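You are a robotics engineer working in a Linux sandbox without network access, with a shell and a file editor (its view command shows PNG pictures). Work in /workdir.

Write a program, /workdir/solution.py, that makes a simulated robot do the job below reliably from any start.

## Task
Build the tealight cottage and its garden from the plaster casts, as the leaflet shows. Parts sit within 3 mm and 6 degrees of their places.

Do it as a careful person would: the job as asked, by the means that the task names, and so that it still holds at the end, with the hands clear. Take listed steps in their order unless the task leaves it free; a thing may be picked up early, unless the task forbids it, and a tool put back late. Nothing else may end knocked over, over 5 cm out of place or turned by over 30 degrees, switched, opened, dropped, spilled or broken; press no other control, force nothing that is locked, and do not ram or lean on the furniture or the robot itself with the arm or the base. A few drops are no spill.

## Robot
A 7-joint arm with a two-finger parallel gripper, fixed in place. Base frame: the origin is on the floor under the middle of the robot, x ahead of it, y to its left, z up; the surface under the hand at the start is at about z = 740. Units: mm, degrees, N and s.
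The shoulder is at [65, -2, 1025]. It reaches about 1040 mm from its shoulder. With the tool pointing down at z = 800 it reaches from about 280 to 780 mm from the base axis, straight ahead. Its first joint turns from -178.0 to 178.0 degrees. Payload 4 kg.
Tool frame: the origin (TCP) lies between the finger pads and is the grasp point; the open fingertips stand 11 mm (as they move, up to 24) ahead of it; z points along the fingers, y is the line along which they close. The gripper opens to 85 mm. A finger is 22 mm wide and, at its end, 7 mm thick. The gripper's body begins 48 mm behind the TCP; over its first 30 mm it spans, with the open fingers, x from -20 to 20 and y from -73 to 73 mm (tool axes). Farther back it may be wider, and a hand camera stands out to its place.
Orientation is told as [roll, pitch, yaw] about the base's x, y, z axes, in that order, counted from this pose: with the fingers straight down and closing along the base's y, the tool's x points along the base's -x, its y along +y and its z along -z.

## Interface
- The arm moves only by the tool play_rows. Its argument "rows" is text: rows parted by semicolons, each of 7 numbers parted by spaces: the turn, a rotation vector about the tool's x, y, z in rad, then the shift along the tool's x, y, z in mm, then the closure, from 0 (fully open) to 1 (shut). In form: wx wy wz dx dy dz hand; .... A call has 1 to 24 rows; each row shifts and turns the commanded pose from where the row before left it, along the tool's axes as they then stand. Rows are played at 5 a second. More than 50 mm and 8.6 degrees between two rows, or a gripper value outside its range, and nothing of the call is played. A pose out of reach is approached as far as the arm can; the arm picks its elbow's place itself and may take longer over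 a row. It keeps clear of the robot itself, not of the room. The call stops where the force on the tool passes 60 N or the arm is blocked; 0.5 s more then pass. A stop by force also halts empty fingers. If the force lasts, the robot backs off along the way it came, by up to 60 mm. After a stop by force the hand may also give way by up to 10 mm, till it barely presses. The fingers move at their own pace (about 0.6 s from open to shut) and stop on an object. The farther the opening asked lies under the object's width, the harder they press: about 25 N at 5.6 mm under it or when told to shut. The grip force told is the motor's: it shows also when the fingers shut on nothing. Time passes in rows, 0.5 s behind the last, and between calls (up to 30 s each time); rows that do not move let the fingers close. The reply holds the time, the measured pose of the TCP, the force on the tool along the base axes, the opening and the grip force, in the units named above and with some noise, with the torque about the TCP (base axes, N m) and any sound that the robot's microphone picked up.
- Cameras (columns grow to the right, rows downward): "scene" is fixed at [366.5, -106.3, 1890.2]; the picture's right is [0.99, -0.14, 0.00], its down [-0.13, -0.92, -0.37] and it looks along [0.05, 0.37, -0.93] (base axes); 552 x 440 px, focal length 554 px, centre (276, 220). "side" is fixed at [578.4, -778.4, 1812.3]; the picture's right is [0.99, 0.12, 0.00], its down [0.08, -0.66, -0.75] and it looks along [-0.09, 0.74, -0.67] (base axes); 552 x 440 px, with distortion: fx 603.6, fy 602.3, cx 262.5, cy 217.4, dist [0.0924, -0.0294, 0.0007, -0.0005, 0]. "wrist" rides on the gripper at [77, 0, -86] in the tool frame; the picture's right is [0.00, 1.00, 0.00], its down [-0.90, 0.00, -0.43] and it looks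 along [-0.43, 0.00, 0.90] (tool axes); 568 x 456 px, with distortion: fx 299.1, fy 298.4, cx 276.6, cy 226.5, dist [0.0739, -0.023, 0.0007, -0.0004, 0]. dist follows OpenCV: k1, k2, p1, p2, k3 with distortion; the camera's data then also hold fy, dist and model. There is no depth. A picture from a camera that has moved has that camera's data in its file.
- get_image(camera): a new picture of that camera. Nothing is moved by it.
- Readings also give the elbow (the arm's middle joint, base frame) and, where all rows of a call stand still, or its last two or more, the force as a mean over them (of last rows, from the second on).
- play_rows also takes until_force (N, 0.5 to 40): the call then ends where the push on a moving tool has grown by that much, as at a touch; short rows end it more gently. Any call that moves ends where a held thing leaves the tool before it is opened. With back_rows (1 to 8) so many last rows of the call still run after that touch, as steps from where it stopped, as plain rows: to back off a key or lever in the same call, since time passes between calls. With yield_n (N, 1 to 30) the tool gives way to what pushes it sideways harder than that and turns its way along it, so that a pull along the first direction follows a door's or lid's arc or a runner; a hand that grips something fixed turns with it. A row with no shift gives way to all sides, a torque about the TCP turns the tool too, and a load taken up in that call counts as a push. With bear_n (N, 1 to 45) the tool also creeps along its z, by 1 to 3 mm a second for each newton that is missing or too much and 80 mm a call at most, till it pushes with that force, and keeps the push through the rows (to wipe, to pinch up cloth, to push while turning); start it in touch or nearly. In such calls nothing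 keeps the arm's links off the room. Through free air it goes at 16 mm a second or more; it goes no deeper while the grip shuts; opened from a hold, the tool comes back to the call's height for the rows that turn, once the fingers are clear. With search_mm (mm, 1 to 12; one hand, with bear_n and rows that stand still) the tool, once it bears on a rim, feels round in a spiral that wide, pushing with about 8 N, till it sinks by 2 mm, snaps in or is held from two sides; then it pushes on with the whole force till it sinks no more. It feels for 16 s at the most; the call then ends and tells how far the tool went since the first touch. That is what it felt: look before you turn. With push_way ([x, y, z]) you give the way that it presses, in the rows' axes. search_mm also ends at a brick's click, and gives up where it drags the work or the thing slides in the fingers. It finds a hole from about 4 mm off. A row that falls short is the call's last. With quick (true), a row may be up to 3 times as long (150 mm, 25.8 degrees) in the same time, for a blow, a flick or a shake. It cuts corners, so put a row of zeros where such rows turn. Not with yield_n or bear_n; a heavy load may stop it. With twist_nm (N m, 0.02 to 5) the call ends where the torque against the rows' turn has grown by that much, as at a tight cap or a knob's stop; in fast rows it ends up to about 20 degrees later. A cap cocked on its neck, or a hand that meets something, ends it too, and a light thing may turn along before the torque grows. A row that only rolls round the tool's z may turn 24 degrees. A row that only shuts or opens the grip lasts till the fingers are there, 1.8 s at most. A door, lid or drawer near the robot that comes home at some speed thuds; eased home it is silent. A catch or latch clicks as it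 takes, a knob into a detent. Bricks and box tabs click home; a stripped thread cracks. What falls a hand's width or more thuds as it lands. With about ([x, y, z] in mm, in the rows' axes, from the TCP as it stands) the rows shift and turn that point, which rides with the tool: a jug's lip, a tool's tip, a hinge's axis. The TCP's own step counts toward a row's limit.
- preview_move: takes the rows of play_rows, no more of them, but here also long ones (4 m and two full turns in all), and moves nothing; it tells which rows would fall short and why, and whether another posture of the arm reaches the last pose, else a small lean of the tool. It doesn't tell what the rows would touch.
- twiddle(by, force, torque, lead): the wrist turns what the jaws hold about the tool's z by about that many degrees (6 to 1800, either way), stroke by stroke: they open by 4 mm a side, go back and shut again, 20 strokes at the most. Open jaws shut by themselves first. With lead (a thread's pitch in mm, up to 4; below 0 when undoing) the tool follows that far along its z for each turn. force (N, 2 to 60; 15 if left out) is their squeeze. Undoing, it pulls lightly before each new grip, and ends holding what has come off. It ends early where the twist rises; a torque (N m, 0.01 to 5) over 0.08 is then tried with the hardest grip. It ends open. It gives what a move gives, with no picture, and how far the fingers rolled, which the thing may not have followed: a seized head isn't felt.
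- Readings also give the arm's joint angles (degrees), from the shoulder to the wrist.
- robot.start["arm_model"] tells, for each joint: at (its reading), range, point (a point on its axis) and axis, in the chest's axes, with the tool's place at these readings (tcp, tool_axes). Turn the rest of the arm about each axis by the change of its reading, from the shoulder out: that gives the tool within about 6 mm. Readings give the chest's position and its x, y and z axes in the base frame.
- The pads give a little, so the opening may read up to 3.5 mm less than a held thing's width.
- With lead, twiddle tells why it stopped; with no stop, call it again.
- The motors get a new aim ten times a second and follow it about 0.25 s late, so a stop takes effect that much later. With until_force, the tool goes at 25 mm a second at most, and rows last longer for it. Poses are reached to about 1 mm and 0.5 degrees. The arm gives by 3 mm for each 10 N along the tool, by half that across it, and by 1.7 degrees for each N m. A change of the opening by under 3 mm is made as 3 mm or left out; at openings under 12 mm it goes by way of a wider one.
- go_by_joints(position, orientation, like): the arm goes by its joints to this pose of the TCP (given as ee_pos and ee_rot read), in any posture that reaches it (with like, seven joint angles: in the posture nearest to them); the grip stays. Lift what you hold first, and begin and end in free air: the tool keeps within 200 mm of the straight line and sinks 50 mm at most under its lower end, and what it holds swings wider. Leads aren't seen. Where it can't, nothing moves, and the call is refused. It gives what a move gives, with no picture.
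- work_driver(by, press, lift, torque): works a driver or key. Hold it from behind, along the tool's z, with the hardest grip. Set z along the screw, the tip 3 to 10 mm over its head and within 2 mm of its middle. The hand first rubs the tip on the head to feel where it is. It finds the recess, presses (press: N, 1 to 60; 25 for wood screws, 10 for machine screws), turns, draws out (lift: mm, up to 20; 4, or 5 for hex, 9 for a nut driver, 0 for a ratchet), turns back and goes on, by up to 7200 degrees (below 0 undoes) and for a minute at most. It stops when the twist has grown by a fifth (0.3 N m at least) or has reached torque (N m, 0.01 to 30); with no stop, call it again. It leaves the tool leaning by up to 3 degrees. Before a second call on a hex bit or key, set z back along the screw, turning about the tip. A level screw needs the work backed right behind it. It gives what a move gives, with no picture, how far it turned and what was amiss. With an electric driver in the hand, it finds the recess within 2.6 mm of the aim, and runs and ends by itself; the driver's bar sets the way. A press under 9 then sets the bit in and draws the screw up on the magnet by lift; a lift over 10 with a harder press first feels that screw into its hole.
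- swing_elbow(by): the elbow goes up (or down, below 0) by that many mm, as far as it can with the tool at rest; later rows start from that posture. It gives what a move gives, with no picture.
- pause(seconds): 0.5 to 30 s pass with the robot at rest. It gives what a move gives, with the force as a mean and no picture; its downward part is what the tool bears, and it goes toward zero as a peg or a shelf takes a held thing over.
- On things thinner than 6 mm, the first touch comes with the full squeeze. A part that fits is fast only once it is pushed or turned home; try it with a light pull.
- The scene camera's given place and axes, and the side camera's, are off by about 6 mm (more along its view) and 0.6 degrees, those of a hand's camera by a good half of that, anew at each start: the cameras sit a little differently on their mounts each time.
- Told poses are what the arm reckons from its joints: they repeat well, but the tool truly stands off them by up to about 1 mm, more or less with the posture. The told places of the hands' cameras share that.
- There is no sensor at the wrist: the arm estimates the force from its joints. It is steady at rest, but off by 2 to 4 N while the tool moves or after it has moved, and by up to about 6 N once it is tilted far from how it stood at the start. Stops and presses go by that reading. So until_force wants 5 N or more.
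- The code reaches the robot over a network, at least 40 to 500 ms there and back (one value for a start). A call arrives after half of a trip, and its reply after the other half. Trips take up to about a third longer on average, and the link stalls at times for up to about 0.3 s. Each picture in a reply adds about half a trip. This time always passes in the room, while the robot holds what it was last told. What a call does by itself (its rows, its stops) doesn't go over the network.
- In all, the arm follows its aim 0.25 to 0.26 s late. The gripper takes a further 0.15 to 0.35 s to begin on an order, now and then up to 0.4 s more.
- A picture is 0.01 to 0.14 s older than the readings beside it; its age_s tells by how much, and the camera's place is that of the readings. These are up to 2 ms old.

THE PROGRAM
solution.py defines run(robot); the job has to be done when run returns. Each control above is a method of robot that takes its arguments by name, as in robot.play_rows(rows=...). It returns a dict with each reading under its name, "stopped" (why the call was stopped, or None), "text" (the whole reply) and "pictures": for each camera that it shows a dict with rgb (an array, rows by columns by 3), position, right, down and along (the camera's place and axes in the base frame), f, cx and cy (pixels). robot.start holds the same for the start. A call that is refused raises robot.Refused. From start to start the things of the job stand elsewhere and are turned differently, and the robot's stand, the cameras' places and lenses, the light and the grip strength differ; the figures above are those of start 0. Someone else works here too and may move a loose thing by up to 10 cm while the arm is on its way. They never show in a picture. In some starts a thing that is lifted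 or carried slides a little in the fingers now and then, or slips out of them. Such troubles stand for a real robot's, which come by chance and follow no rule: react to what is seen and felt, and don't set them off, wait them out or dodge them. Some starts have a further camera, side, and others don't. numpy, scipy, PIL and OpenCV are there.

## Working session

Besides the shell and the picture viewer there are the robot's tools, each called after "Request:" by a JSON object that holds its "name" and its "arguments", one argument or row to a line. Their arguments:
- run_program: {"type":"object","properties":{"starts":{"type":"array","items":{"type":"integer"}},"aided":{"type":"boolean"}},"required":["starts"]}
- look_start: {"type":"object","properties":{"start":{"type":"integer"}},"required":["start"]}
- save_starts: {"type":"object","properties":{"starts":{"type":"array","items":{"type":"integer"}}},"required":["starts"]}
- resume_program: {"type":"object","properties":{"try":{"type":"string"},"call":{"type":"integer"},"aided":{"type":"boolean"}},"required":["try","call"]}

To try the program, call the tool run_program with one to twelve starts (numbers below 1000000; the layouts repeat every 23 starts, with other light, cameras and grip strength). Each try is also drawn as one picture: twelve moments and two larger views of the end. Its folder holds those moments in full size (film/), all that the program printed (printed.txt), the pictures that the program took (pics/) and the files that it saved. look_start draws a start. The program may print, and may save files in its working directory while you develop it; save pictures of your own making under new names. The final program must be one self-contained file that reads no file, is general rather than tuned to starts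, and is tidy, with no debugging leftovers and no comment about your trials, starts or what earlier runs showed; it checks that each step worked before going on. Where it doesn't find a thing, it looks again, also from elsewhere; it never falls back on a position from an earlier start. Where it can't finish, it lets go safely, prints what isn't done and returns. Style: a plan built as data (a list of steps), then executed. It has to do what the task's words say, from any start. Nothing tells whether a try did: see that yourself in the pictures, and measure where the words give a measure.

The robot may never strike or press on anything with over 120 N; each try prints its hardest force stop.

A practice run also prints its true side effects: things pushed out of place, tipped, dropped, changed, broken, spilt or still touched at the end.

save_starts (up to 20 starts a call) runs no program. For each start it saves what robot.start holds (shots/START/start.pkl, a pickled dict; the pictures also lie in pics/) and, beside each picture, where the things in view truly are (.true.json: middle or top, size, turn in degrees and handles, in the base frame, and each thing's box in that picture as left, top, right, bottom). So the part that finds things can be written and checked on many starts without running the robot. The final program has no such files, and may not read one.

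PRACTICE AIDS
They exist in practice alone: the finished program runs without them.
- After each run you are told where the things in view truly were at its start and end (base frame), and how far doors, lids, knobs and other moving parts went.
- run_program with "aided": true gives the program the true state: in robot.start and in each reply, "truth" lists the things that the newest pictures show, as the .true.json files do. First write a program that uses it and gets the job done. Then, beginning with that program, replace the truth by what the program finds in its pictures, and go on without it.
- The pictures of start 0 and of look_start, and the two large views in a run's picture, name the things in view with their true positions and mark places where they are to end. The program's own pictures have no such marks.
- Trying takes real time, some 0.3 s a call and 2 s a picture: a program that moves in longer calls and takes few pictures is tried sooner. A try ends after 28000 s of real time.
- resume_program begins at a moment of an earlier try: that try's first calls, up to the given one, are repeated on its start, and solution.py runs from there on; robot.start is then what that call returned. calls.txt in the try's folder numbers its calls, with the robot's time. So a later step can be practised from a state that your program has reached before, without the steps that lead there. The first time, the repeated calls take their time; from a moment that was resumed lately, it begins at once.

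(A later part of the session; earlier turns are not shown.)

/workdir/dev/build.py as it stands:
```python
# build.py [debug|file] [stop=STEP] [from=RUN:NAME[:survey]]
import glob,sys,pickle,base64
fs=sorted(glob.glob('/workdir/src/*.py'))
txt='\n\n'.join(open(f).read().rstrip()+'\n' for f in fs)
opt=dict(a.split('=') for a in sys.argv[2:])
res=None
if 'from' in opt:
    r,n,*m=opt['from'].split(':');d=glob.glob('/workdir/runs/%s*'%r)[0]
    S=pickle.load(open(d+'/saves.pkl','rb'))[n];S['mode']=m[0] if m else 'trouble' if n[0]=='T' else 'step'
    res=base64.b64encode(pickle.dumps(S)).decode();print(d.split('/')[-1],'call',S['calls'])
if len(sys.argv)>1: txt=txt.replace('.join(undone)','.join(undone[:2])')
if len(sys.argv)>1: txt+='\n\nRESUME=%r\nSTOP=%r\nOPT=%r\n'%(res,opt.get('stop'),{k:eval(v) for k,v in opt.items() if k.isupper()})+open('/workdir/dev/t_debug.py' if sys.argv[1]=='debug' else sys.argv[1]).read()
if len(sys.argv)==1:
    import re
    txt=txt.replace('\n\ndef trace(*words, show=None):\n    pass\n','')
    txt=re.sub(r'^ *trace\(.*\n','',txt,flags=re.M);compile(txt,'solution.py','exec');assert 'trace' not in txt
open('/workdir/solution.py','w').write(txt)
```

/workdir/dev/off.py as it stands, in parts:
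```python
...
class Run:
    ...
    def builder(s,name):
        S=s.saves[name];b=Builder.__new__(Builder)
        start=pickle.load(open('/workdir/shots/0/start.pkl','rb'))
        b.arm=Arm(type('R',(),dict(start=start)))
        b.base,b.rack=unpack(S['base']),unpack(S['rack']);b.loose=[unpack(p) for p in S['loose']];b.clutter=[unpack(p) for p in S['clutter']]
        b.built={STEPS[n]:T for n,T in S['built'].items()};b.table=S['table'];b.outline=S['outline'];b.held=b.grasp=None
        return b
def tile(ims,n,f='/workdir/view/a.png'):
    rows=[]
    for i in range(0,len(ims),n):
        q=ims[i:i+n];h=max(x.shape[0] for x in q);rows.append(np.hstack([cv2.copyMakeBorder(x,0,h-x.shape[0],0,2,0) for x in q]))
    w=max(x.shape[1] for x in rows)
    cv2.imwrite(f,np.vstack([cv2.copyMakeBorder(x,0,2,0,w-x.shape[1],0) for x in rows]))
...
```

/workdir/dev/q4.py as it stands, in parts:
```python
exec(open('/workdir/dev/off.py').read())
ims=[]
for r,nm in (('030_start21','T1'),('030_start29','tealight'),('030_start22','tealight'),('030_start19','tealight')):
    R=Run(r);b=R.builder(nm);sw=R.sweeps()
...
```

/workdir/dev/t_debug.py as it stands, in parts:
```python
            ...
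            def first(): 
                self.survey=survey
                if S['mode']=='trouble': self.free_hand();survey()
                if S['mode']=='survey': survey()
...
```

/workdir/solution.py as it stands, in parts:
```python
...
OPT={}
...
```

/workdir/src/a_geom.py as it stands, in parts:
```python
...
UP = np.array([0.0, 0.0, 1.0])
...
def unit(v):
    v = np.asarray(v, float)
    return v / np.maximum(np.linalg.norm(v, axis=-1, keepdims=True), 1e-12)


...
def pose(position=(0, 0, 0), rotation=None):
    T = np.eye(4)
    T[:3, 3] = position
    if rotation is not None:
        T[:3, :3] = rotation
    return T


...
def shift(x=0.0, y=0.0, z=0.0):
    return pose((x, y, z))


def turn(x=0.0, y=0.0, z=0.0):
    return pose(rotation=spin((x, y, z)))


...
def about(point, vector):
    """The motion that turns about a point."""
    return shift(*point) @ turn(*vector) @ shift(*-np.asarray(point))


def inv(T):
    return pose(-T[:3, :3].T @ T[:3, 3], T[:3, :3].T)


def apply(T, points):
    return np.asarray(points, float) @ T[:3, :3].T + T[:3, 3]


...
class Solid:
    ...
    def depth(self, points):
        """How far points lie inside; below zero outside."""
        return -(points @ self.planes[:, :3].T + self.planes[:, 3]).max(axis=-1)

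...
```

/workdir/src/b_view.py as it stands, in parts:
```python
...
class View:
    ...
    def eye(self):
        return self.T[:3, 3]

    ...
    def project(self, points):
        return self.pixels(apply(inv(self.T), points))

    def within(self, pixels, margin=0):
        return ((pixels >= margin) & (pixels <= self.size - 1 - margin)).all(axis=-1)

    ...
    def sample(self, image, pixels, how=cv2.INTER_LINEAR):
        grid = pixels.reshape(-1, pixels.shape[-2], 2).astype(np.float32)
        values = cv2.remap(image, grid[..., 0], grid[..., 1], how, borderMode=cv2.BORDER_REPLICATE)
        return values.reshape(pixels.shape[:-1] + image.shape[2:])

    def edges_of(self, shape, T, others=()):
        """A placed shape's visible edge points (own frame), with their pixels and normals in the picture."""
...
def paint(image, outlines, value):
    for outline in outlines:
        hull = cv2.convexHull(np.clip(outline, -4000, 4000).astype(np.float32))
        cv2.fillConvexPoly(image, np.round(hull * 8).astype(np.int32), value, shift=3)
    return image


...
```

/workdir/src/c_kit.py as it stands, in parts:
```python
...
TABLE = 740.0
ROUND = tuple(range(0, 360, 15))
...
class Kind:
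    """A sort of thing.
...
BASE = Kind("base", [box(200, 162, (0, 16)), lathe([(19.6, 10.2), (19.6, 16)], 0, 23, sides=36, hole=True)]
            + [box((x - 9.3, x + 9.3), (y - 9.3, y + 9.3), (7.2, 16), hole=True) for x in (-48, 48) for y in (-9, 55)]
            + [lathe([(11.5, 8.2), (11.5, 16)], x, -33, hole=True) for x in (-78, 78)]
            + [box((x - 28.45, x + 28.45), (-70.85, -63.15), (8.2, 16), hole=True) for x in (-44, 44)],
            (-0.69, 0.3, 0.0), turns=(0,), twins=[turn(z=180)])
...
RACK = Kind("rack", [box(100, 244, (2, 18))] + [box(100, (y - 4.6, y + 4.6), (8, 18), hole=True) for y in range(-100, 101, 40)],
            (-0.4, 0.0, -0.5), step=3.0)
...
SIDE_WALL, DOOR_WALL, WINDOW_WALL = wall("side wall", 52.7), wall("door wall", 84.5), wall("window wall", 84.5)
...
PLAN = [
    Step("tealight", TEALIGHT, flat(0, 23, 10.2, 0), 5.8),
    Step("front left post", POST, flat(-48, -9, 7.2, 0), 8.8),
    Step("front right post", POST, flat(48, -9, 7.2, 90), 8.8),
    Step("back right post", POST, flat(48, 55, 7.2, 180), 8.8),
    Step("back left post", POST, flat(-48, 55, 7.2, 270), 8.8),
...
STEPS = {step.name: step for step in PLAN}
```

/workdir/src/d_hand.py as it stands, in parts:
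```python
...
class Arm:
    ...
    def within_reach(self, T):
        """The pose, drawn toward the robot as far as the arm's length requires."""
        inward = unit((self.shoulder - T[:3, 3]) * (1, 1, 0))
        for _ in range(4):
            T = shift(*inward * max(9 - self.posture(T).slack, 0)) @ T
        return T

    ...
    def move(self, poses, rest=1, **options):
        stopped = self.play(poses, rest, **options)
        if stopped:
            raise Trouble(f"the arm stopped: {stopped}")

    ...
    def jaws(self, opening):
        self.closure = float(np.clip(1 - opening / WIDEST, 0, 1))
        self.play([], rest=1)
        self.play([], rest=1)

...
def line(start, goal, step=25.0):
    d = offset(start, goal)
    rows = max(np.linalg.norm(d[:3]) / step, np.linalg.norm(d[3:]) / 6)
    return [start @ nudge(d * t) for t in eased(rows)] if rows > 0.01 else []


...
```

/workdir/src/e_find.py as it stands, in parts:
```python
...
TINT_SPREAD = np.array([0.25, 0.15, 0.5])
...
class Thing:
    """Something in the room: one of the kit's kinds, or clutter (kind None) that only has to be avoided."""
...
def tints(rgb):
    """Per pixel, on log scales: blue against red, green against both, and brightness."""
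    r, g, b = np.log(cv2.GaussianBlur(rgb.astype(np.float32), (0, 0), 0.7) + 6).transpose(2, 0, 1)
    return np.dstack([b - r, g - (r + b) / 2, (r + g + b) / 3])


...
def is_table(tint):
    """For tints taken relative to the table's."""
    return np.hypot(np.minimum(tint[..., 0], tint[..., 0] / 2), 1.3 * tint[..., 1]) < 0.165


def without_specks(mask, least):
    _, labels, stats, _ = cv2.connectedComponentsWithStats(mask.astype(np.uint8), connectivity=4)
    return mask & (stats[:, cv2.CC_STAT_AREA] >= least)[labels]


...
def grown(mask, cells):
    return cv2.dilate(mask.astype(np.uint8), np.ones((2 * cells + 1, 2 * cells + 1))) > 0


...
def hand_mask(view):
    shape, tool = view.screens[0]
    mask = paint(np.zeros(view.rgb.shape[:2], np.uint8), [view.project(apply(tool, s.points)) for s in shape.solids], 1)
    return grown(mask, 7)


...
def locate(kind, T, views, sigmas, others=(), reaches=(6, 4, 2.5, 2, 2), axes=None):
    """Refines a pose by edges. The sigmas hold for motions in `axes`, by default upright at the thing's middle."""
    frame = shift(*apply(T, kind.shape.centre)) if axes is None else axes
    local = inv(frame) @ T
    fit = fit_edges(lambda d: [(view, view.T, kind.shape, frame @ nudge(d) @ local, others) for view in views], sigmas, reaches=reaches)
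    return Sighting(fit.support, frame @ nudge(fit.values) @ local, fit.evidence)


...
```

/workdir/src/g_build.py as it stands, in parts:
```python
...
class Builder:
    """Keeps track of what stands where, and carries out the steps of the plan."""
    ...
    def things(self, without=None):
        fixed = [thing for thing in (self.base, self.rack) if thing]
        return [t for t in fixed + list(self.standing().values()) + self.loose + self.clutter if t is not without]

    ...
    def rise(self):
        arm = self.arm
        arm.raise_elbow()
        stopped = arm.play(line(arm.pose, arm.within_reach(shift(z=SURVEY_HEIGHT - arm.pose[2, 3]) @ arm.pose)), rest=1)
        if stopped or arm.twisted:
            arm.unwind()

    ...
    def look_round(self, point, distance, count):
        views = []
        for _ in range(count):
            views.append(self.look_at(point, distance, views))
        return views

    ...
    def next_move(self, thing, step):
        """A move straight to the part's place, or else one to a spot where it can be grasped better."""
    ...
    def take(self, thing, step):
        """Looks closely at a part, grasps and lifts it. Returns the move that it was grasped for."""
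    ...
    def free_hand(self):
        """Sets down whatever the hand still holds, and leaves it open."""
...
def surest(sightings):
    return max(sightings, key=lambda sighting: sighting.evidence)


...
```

View /workdir/view/a.png

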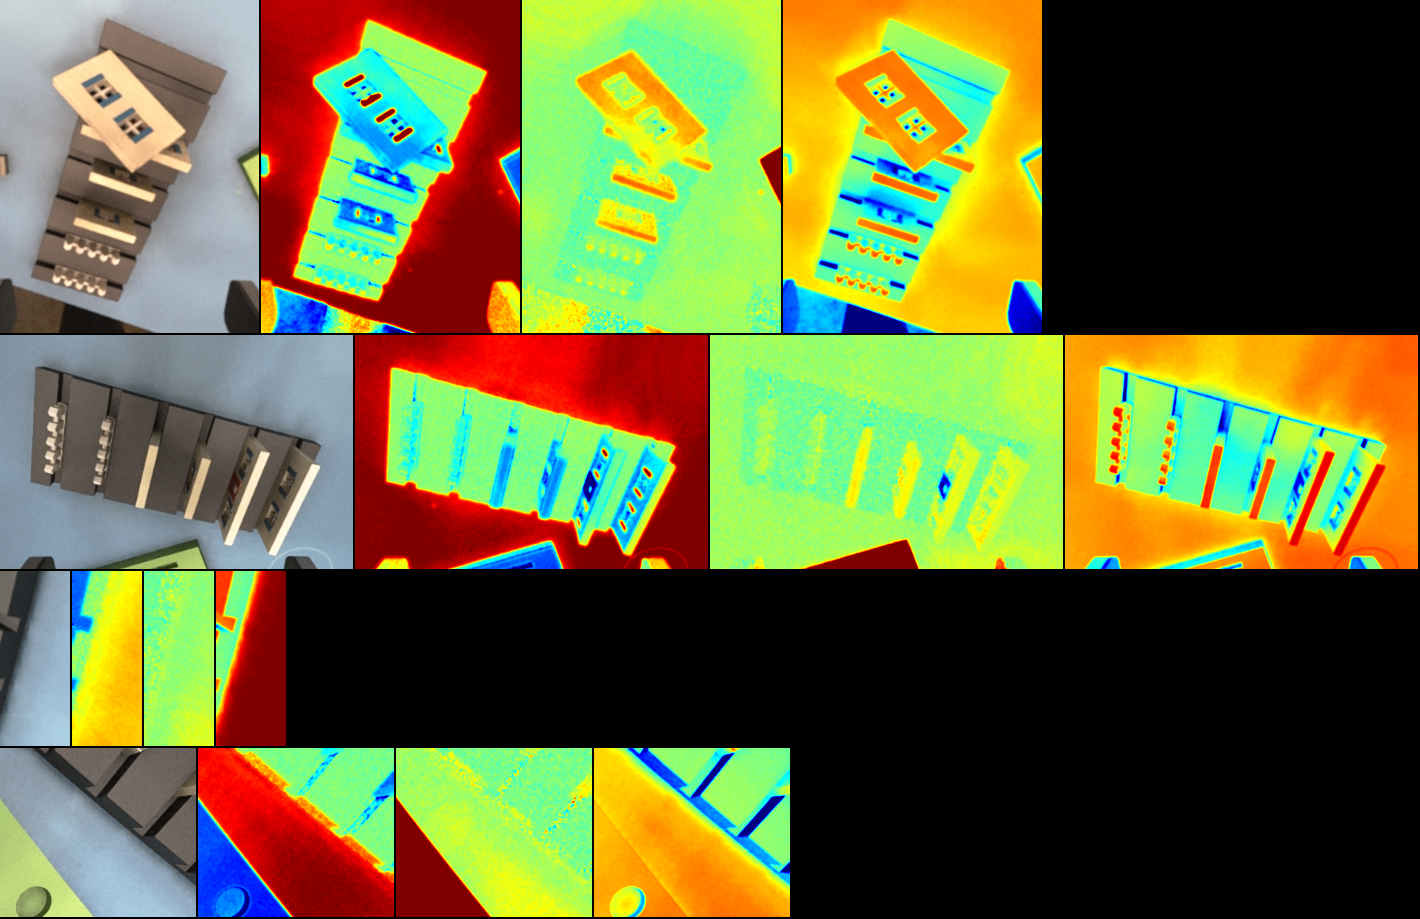

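```bash
cd /workdir && cat > src/e_stray.py <<'EOF'
# ---------------------------------------------------------------- finding parts that have fallen

SEARCH_REACH = 130.0
DICE = np.random.default_rng(0)


def silhouette(view, thing):
    local = [apply(inv(view.T) @ thing.T, s.points) for s in thing.shape.material]
    return paint(np.zeros(view.rgb.shape[:2], np.uint8), [view.pixels(p) for p in local if p[:, 2].min() > 10], 1) > 0


def strangeness(view, kind, known, table, outline):
    """Per pixel: 1 where something unknown has the colour of a kind, -1 where the table, the base or the
    rack lies bare, and 0 where it can't be told."""
    tint = tints(view.rgb) - table
    bare = is_table(tint)
    rim = np.linspace(outline[:, 0], np.roll(outline[:, 0], 1, axis=0), 40).reshape(-1, 2)
    rim = apply(inv(view.T), np.c_[rim, np.full(len(rim), TABLE)])
    open_to_doubt = ~grown(paint(np.ones(bare.shape, np.uint8), [view.pixels(rim[rim[:, 2] > 30])], 0), 8)
    for thing in known:
        covered = silhouette(view, thing)
        if thing.kind in (BASE, RACK) and covered.any():
            odd = tint - np.median(tint[covered], axis=0)
            bare |= covered & (odd[..., 0] > -0.1) & (np.abs(odd[..., 1]) < 0.1) & (odd[..., 2] < 0.4)
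            open_to_doubt &= ~(grown(covered, 2) & grown(~covered, 2))
        else:
            open_to_doubt &= ~grown(covered, 2)
    bare = without_specks(bare, 200)
    alike = (((tint - kind.tint) / TINT_SPREAD)[..., :2] ** 2).sum(-1) < 4
    marks = np.where(bare, np.where(open_to_doubt, -1, -0.3), alike & open_to_doubt) * ~hand_mask(view)
    return cv2.GaussianBlur(marks.astype(np.float32), (0, 0), 1.5)


@lru_cache(maxsize=None)
def skin(shape):
    """Points spread evenly over a shape's surface (about its centre), with their normals scaled to their areas."""
    triangles = np.vstack([s.points[s.hull.simplices] for s in shape.material])
    normals = np.vstack([s.hull.equations[:, :3] for s in shape.material])
    areas = np.linalg.norm(np.cross(triangles[:, 1] - triangles[:, 0], triangles[:, 2] - triangles[:, 0]), axis=1) / 2
    picks = DICE.choice(len(areas), 4000, p=areas / areas.sum())
    points, normals = np.einsum("nk,nkd->nd", DICE.dirichlet([1, 1, 1], 4000), triangles[picks]), normals[picks]
    outer = ~np.any([s.depth(points + 0.1 * normals) > 0 for s in shape.material], axis=0)
    keys = np.c_[np.floor(points / np.sqrt(areas.sum() / 110)), np.round(normals)][outer]
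    groups = np.unique(keys + 0.0, axis=0, return_inverse=True)[1].ravel() == np.arange(len(np.unique(keys + 0.0, axis=0)))[:, None]
    return groups @ points[outer] / groups.sum(1)[:, None] - shape.centre, groups @ normals[outer] * areas.sum() / 4000


def cover(shape, centres, rotations, views, marks):
    """For many poses of a shape: the sum of the marks in its outlines and the outlines' area, in mm²."""
    points, normals = (a @ rotations.transpose(0, 2, 1) for a in skin(shape))
    points = points + centres[:, None]
    total = area = 0.0
    for view, mark in zip(views, marks):
        pixels = view.project(points)
        shown = np.abs((normals * unit(view.eye - centres)[:, None]).sum(-1)) / 2
        total = total + (shown * view.sample(mark, pixels) * view.within(pixels)).sum(1)
        area = area + shown.sum(1)
    return total - 0.1 * area * np.maximum(TABLE - 1 - points[..., 2].min(1), 0), area


def likely_poses(shape, place, views, marks):
    """Poses about a place that cover the marks well, found by a swarm of random climbs; unlike each other, the best first."""
    steps = np.arange(-SEARCH_REACH, SEARCH_REACH, 4)
    cells = np.stack(np.meshgrid(place[0] + steps, place[1] + steps, TABLE + np.arange(3, 110, 4)), axis=-1)
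    cells = cells.reshape(len(steps), -1, 3)
    shown = np.array([view.sample(mark, view.project(cells)) * view.within(view.project(cells)) for view, mark in zip(views, marks)])
    cells = cells[(shown.sum(0) > 1.5) & (shown.min(0) > -0.7)]
    if not len(cells):
        return []
    centres = cells[DICE.integers(len(cells), size=3000)]
    rotations = Rotation.from_quat(DICE.normal(size=(3000, 4))).as_matrix()
    merits = cover(shape, centres, rotations, views, marks)[0]
    for count, rounds, stride in ((1200, 6, 0.25), (400, 20, 0.12), (120, 40, 0.05)):
        best = np.argsort(-merits)[:count]
        centres, rotations, merits = centres[best], rotations[best], merits[best]
        for _ in range(rounds):
            moves = DICE.normal(size=(count, 6)) * DICE.uniform(0, stride, (count, 1))
            trial = centres + moves[:, :3] * shape.radius * 0.6, Rotation.from_rotvec(moves[:, 3:]).as_matrix() @ rotations
            new = cover(shape, *trial, views, marks)[0]
            better = new > merits
            centres[better], rotations[better], merits[better] = trial[0][better], trial[1][better], new[better]
    poses = []
    for k in np.argsort(-merits):
        T = pose(centres[k], rotations[k]) @ shift(*-shape.centre)
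        if all(cKDTree(apply(other, shape.corners)).query(apply(T, shape.corners))[0].max() > 3.5 for other in poses):
            poses.append(T)
    return poses[:20]


def settled(kind, T):
    """The pose in which a part rests on the table, the base or the rack, if it nearly does so; else None."""
    middle = apply(T, kind.shape.centre)
    for rest, level, same in itertools.product(kind.rests, (TABLE, TABLE + 16, TABLE + 18), kind.likenesses):
        up = (rest @ same)[2, :3]
        height = level + apply(rest, kind.shape.centre)[2]
        if up @ T[2, :3] > np.cos(np.radians(9 if kind.turns is ROUND else 5)) and abs(height - middle[2]) < 3:
            levelled = Rotation.align_vectors([UP], [T[:3, :3] @ up])[0].as_matrix() @ T[:3, :3]
            return pose((*middle[:2], height), levelled) @ shift(*-kind.shape.centre)
    return None


def find_fallen(kind, place, views, known, table, outline):
    """Searches close pictures of a place for a part in any pose. Returns it, or None."""
    marks = [strangeness(view, kind, known, table, outline) for view in views]
    others, fits = [thing.body for thing in known if thing.kind], []
    for T in likely_poses(kind.shape, place, views, marks):
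        fit = locate(kind, T, views, [4, 4, 4, 8, 8, 8], others, (7, 5, 3, 2, 2))
        total, area = cover(kind.shape, apply(fit.T, [kind.shape.centre]), fit.T[None, :3, :3], views, marks)
        trace("fallen", kind.name, round(fit.support, 2), round(fit.evidence), (total / area).round(2), apply(fit.T, kind.shape.centre).round(1), fit.T[2, :3].round(2))
        if total[0] > 0.3 * area[0]:
            fits.append(fit)
    if not fits:
        return None
    best = surest(fits)
    resting = settled(kind, best.T)
    if resting is not None:
        best = locate(kind, resting, views, [3, 3, 0, 0, 0, 5], others, (4, 2.5, 2))
    trace("found", kind.name, round(best.support, 2), resting is not None, apply(best.T, kind.shape.centre).round(1), best.T[2, :3].round(2), show=(views[-1], kind.shape, best.T, others))
    return Thing(kind, best.T) if best.support > 0.5 else None
EOF
cat > dev/q5.py <<'EOF'
exec(open('/workdir/dev/off.py').read())
def trace(*w,show=None): print(*w)
Kind.likenesses=property(lambda s:[np.eye(4),turn(z=180)])
R=Run('030_start21');b=R.builder('T1')
vs=[R.view(i) for i in (87,88,89)]
known=[t for t in b.things() if t.kind and t.kind not in (DOOR_WALL,WINDOW_WALL)]
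print([(t.kind.name,t.centre) for t in b.loose if t.kind in (DOOR_WALL,WINDOW_WALL)])
ims=[]
for k in range(2):
    t0=time.time();th=find_fallen(WINDOW_WALL,np.array([305,525,740.]),vs,known,b.table,b.outline);print(time.time()-t0)
    for v in vs:
        m=strangeness(v,WINDOW_WALL,known,b.table,b.outline)
        im=(v.rgb[:,:,::-1]*0.6+np.dstack([np.clip(-m,0,1)*60,np.clip(m,0,1)*100,0*m])).astype('uint8')
        if th:
            for u in v.edges_of(*th.body,[t.body for t in known])[1]: cv2.circle(im,(int(u[0]*16),int(u[1]*16)),12,(0,0,255),-1,cv2.LINE_AA,4)
        ims.append(im)
    if th: known.append(th)
tile(ims,3)
EOF
python3 dev/q5.py | cut -c1-150
```

```text
[('door wall', array([1011.43,  258.04,  743.42])), ('window wall', array([955.43, 324.04, 743.42]))]
fallen window wall 0.33 -34 [0.68] [272.7 508.1 767.8] [ 0.08 -0.95 -0.29]
fallen window wall 0.41 -12 [0.66] [272.9 508.5 763.2] [-0.15  0.98 -0.12]
fallen window wall 0.39 -22 [0.66] [272.9 508.6 763.4] [-0.14  0.98 -0.1 ]
fallen window wall 0.34 -31 [0.68] [272.8 509.  766.5] [ 0.08 -0.96 -0.27]
fallen window wall 0.36 -27 [0.64] [273.4 509.4 769.5] [ 0.02  0.99 -0.13]
fallen window wall 0.37 -27 [0.63] [273.1 508.8 764.7] [ 0.01 -1.   -0.02]
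fallen window wall 0.36 -26 [0.68] [272.4 509.7 766.4] [-0.26  0.95 -0.19]
fallen window wall 0.41 -10 [0.7] [273.4 510.  770.9] [0.38 0.92 0.13]
fallen window wall 0.32 -34 [0.69] [271.5 509.7 770.2] [ 0.17 -0.92 -0.36]
fallen window wall 0.35 -31 [0.63] [273.2 509.5 766.8] [ 0.03 -1.    0.02]
fallen window wall 0.32 -37 [0.68] [272.7 508.  771.7] [ 0.02 -0.94 -0.35]
fallen window wall 0.31 -39 [0.7] [269.3 516.9 762.3] [-0.07 -0.9   0.44]
fallen window wall 0.35 -31 [0.6] [272.1 509.5 770. ] [ 0.04  0.99 -0.11]
fallen window wall 0.36 -31 [0.62] [274.  500.7 775.3] [-0.05 -0.98  0.19]
fallen window wall 0.27 -45 [0.69] [270.3 516.  768.1] [-0.18 -0.92  0.35]
fallen window wall 0.3 -44 [0.68] [270.5 509.2 775.5] [0.11 0.94 0.33]
fallen window wall 0.36 -26 [0.58] [272.6 501.3 776.2] [0.1  0.99 0.12]
fallen window wall 0.4 -14 [0.6] [273.2 500.9 771. ] [-0.01  0.95 -0.3 ]
fallen window wall 0.4 -17 [0.63] [268.1 509.  776.9] [-0.3  -0.95  0.1 ]
fallen window wall 0.39 -21 [0.59] [271.9 501.7 776.8] [0.17 0.96 0.21]
found window wall 0.41 False [273.4 510.  770.9] [0.38 0.92 0.13]
2.7887189388275146
fallen window wall 0.4 -15 [0.65] [272.8 509.  764.3] [ 0.11 -0.98 -0.14]
fallen window wall 0.34 -26 [0.66] [272.7 506.5 770. ] [ 0.04  0.96 -0.28]
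fallen window wall 0.35 -36 [0.67] [271.6 509.8 769. ] [-0.22 -0.96  0.17]
fallen window wall 0.32 -36 [0.65] [272.  510.7 765.8] [ 0.01  0.97 -0.23]
fallen window wall 0.35 -29 [0.66] [273.3 506.9 769.9] [ 0.11 -0.97 -0.21]
fallen window wall 0.38 -21 [0.66] [270.2 508.9 772.9] [-0.22 -0.95  0.22]
fallen window wall 0.41 -12 [0.64] [267.3 513.2 773.6] [-0.23  0.92 -0.31]
fallen window wall 0.39 -20 [0.6] [269.1 507.8 770.8] [-0.19 -0.98  0.01]
fallen window wall 0.39 -20 [0.58] [268.5 508.7 774.6] [ 0.05  1.   -0.01]
fallen window wall 0.37 -20 [0.67] [269.  514.6 767.6] [ 0.24 -0.94 -0.26]
fallen window wall 0.41 -13 [0.63] [269.3 508.1 775.3] [-0.04 -0.96  0.27]
fallen window wall 0.36 -33 [0.62] [270.  508.8 768.1] [0.17 0.98 0.03]
fallen window wall 0.4 -15 [0.64] [268.3 509.2 779. ] [-0.24 -0.94  0.22]
fallen window wall 0.41 -13 [0.58] [270.7 510.6 767.3] [-0.15 -0.92 -0.35]
fallen window wall 0.31 -40 [0.66] [271.8 510.1 767.5] [-0.01 -0.95 -0.31]
fallen window wall 0.33 -32 [0.66] [271.6 510.2 768.8] [-0.19 -0.95  0.25]
fallen window wall 0.35 -22 [0.68] [268.4 515.  762.4] [ 0.05 -0.91 -0.42]
fallen window wall 0.44 -3 [0.62] [276.8 498.4 764.4] [ 0.06 -0.99 -0.14]
fallen window wall 0.34 -36 [0.61] [272.6 505.8 765.3] [0.15 0.99 0.05]
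fallen window wall 0.32 -37 [0.67] [268.7 518.7 767.2] [0.26 0.93 0.25]
found window wall 0.44 False [276.8 498.4 764.4] [ 0.06 -0.99 -0.14]
2.699763536453247
```

View /workdir/view/a.png

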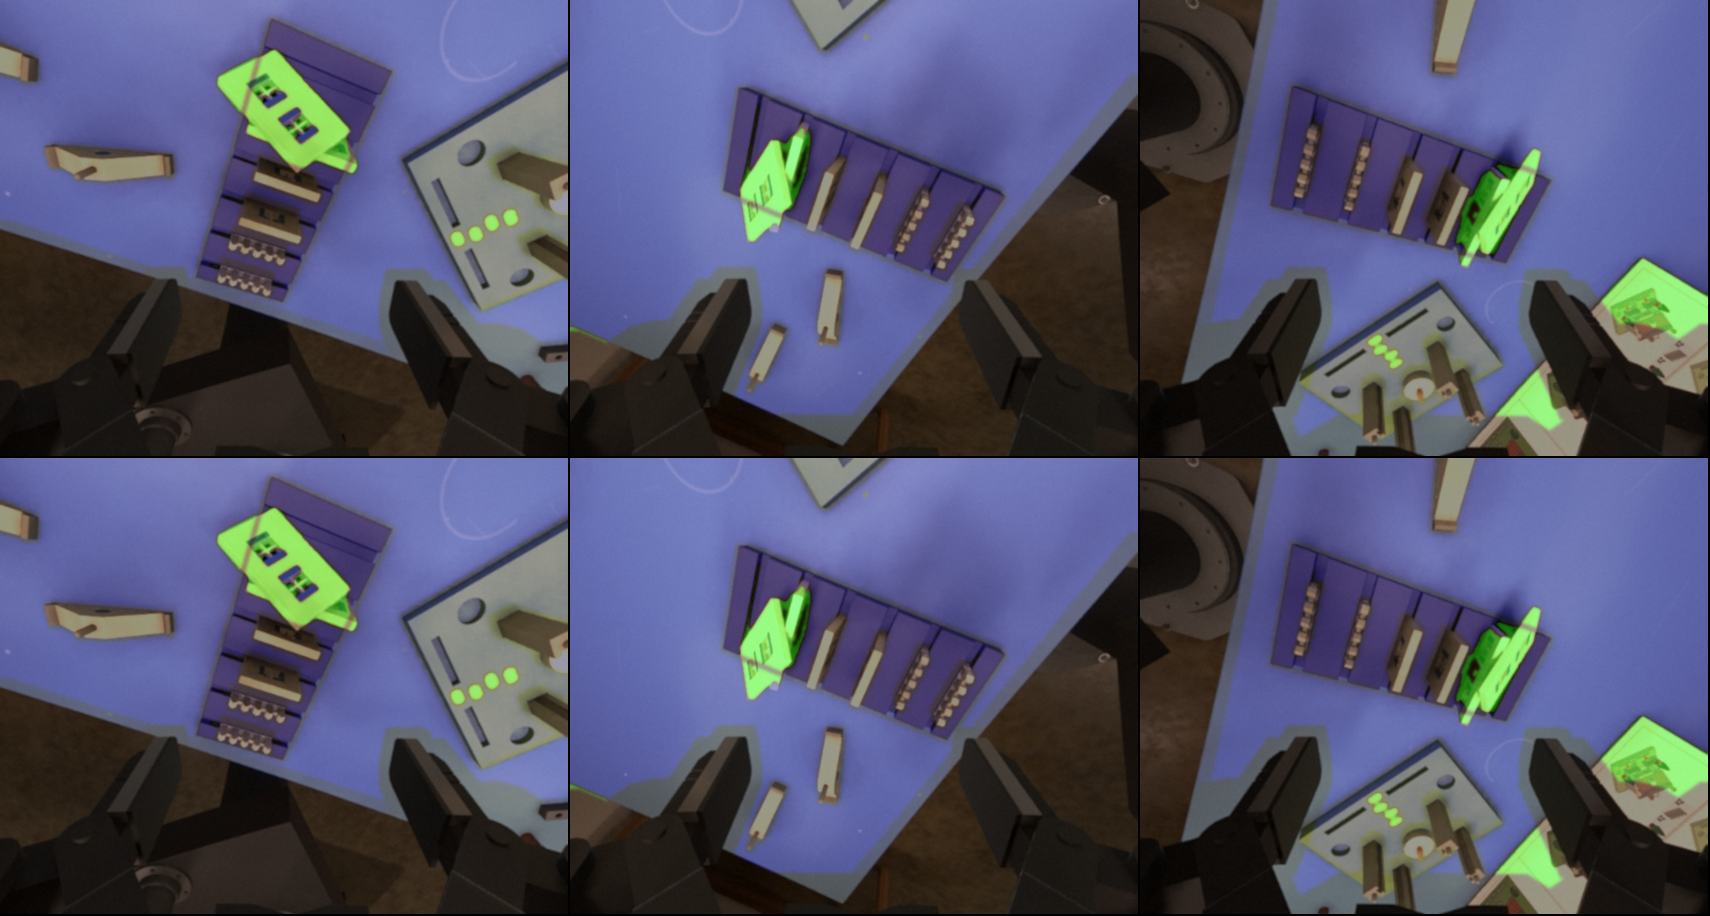

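```bash
cd /workdir && cat >> dev/t_debug.py <<'EOF'
if 'COLLECT' in OPT:
    import zlib
    def _collect(self,step):
        if step is not PLAN[0]: raise KeyboardInterrupt
        rng=np.random.default_rng(zlib.crc32(self.robot.start['pictures']['wrist']['rgb'].tobytes()))
        names=[rng.choice(['window wall','left wall','door wall','left fence']),rng.choice(['front left post','left gable','tealight']),rng.choice(['left chimney pot','left fir']),rng.choice(['ridge','back slab','left fence','left gable','left fir'])]
        for n in names:
            try:
                st=STEPS[n];arm=self.arm
                th=min([t for t in self.loose if t.kind is st.kind],key=lambda t:self.next_move(t,st)[0]);self.take(th,st)
                T=arm.within_reach(shift(*rng.normal(size=2)*12,rng.uniform(20,60))@about(arm.pose[:3,3],rng.normal(size=3)*14)@arm.pose)
                arm.move(line(arm.pose,shift(z=25)@arm.pose,15)+line(shift(z=25)@arm.pose,shift(z=10)@T,15));place=arm.pose[:3,3]*(1,1,0)+(0,0,TABLE+20)
                arm.jaws(min(arm.opening+25,85));self.held=None;self.rise();arm.jaws(85)
                vs=self.look_round(place,230,5)
                trace('DROPPED',repr((st.kind.name,place.round(1).tolist(),[v.index for v in vs])));trace('TROUBLE','x')
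            except Trouble as e: trace('failed',e);self.free_hand()
    Builder.carry_out=_collect
EOF
python3 dev/build.py debug COLLECT=1
```

```text
(no output)
```

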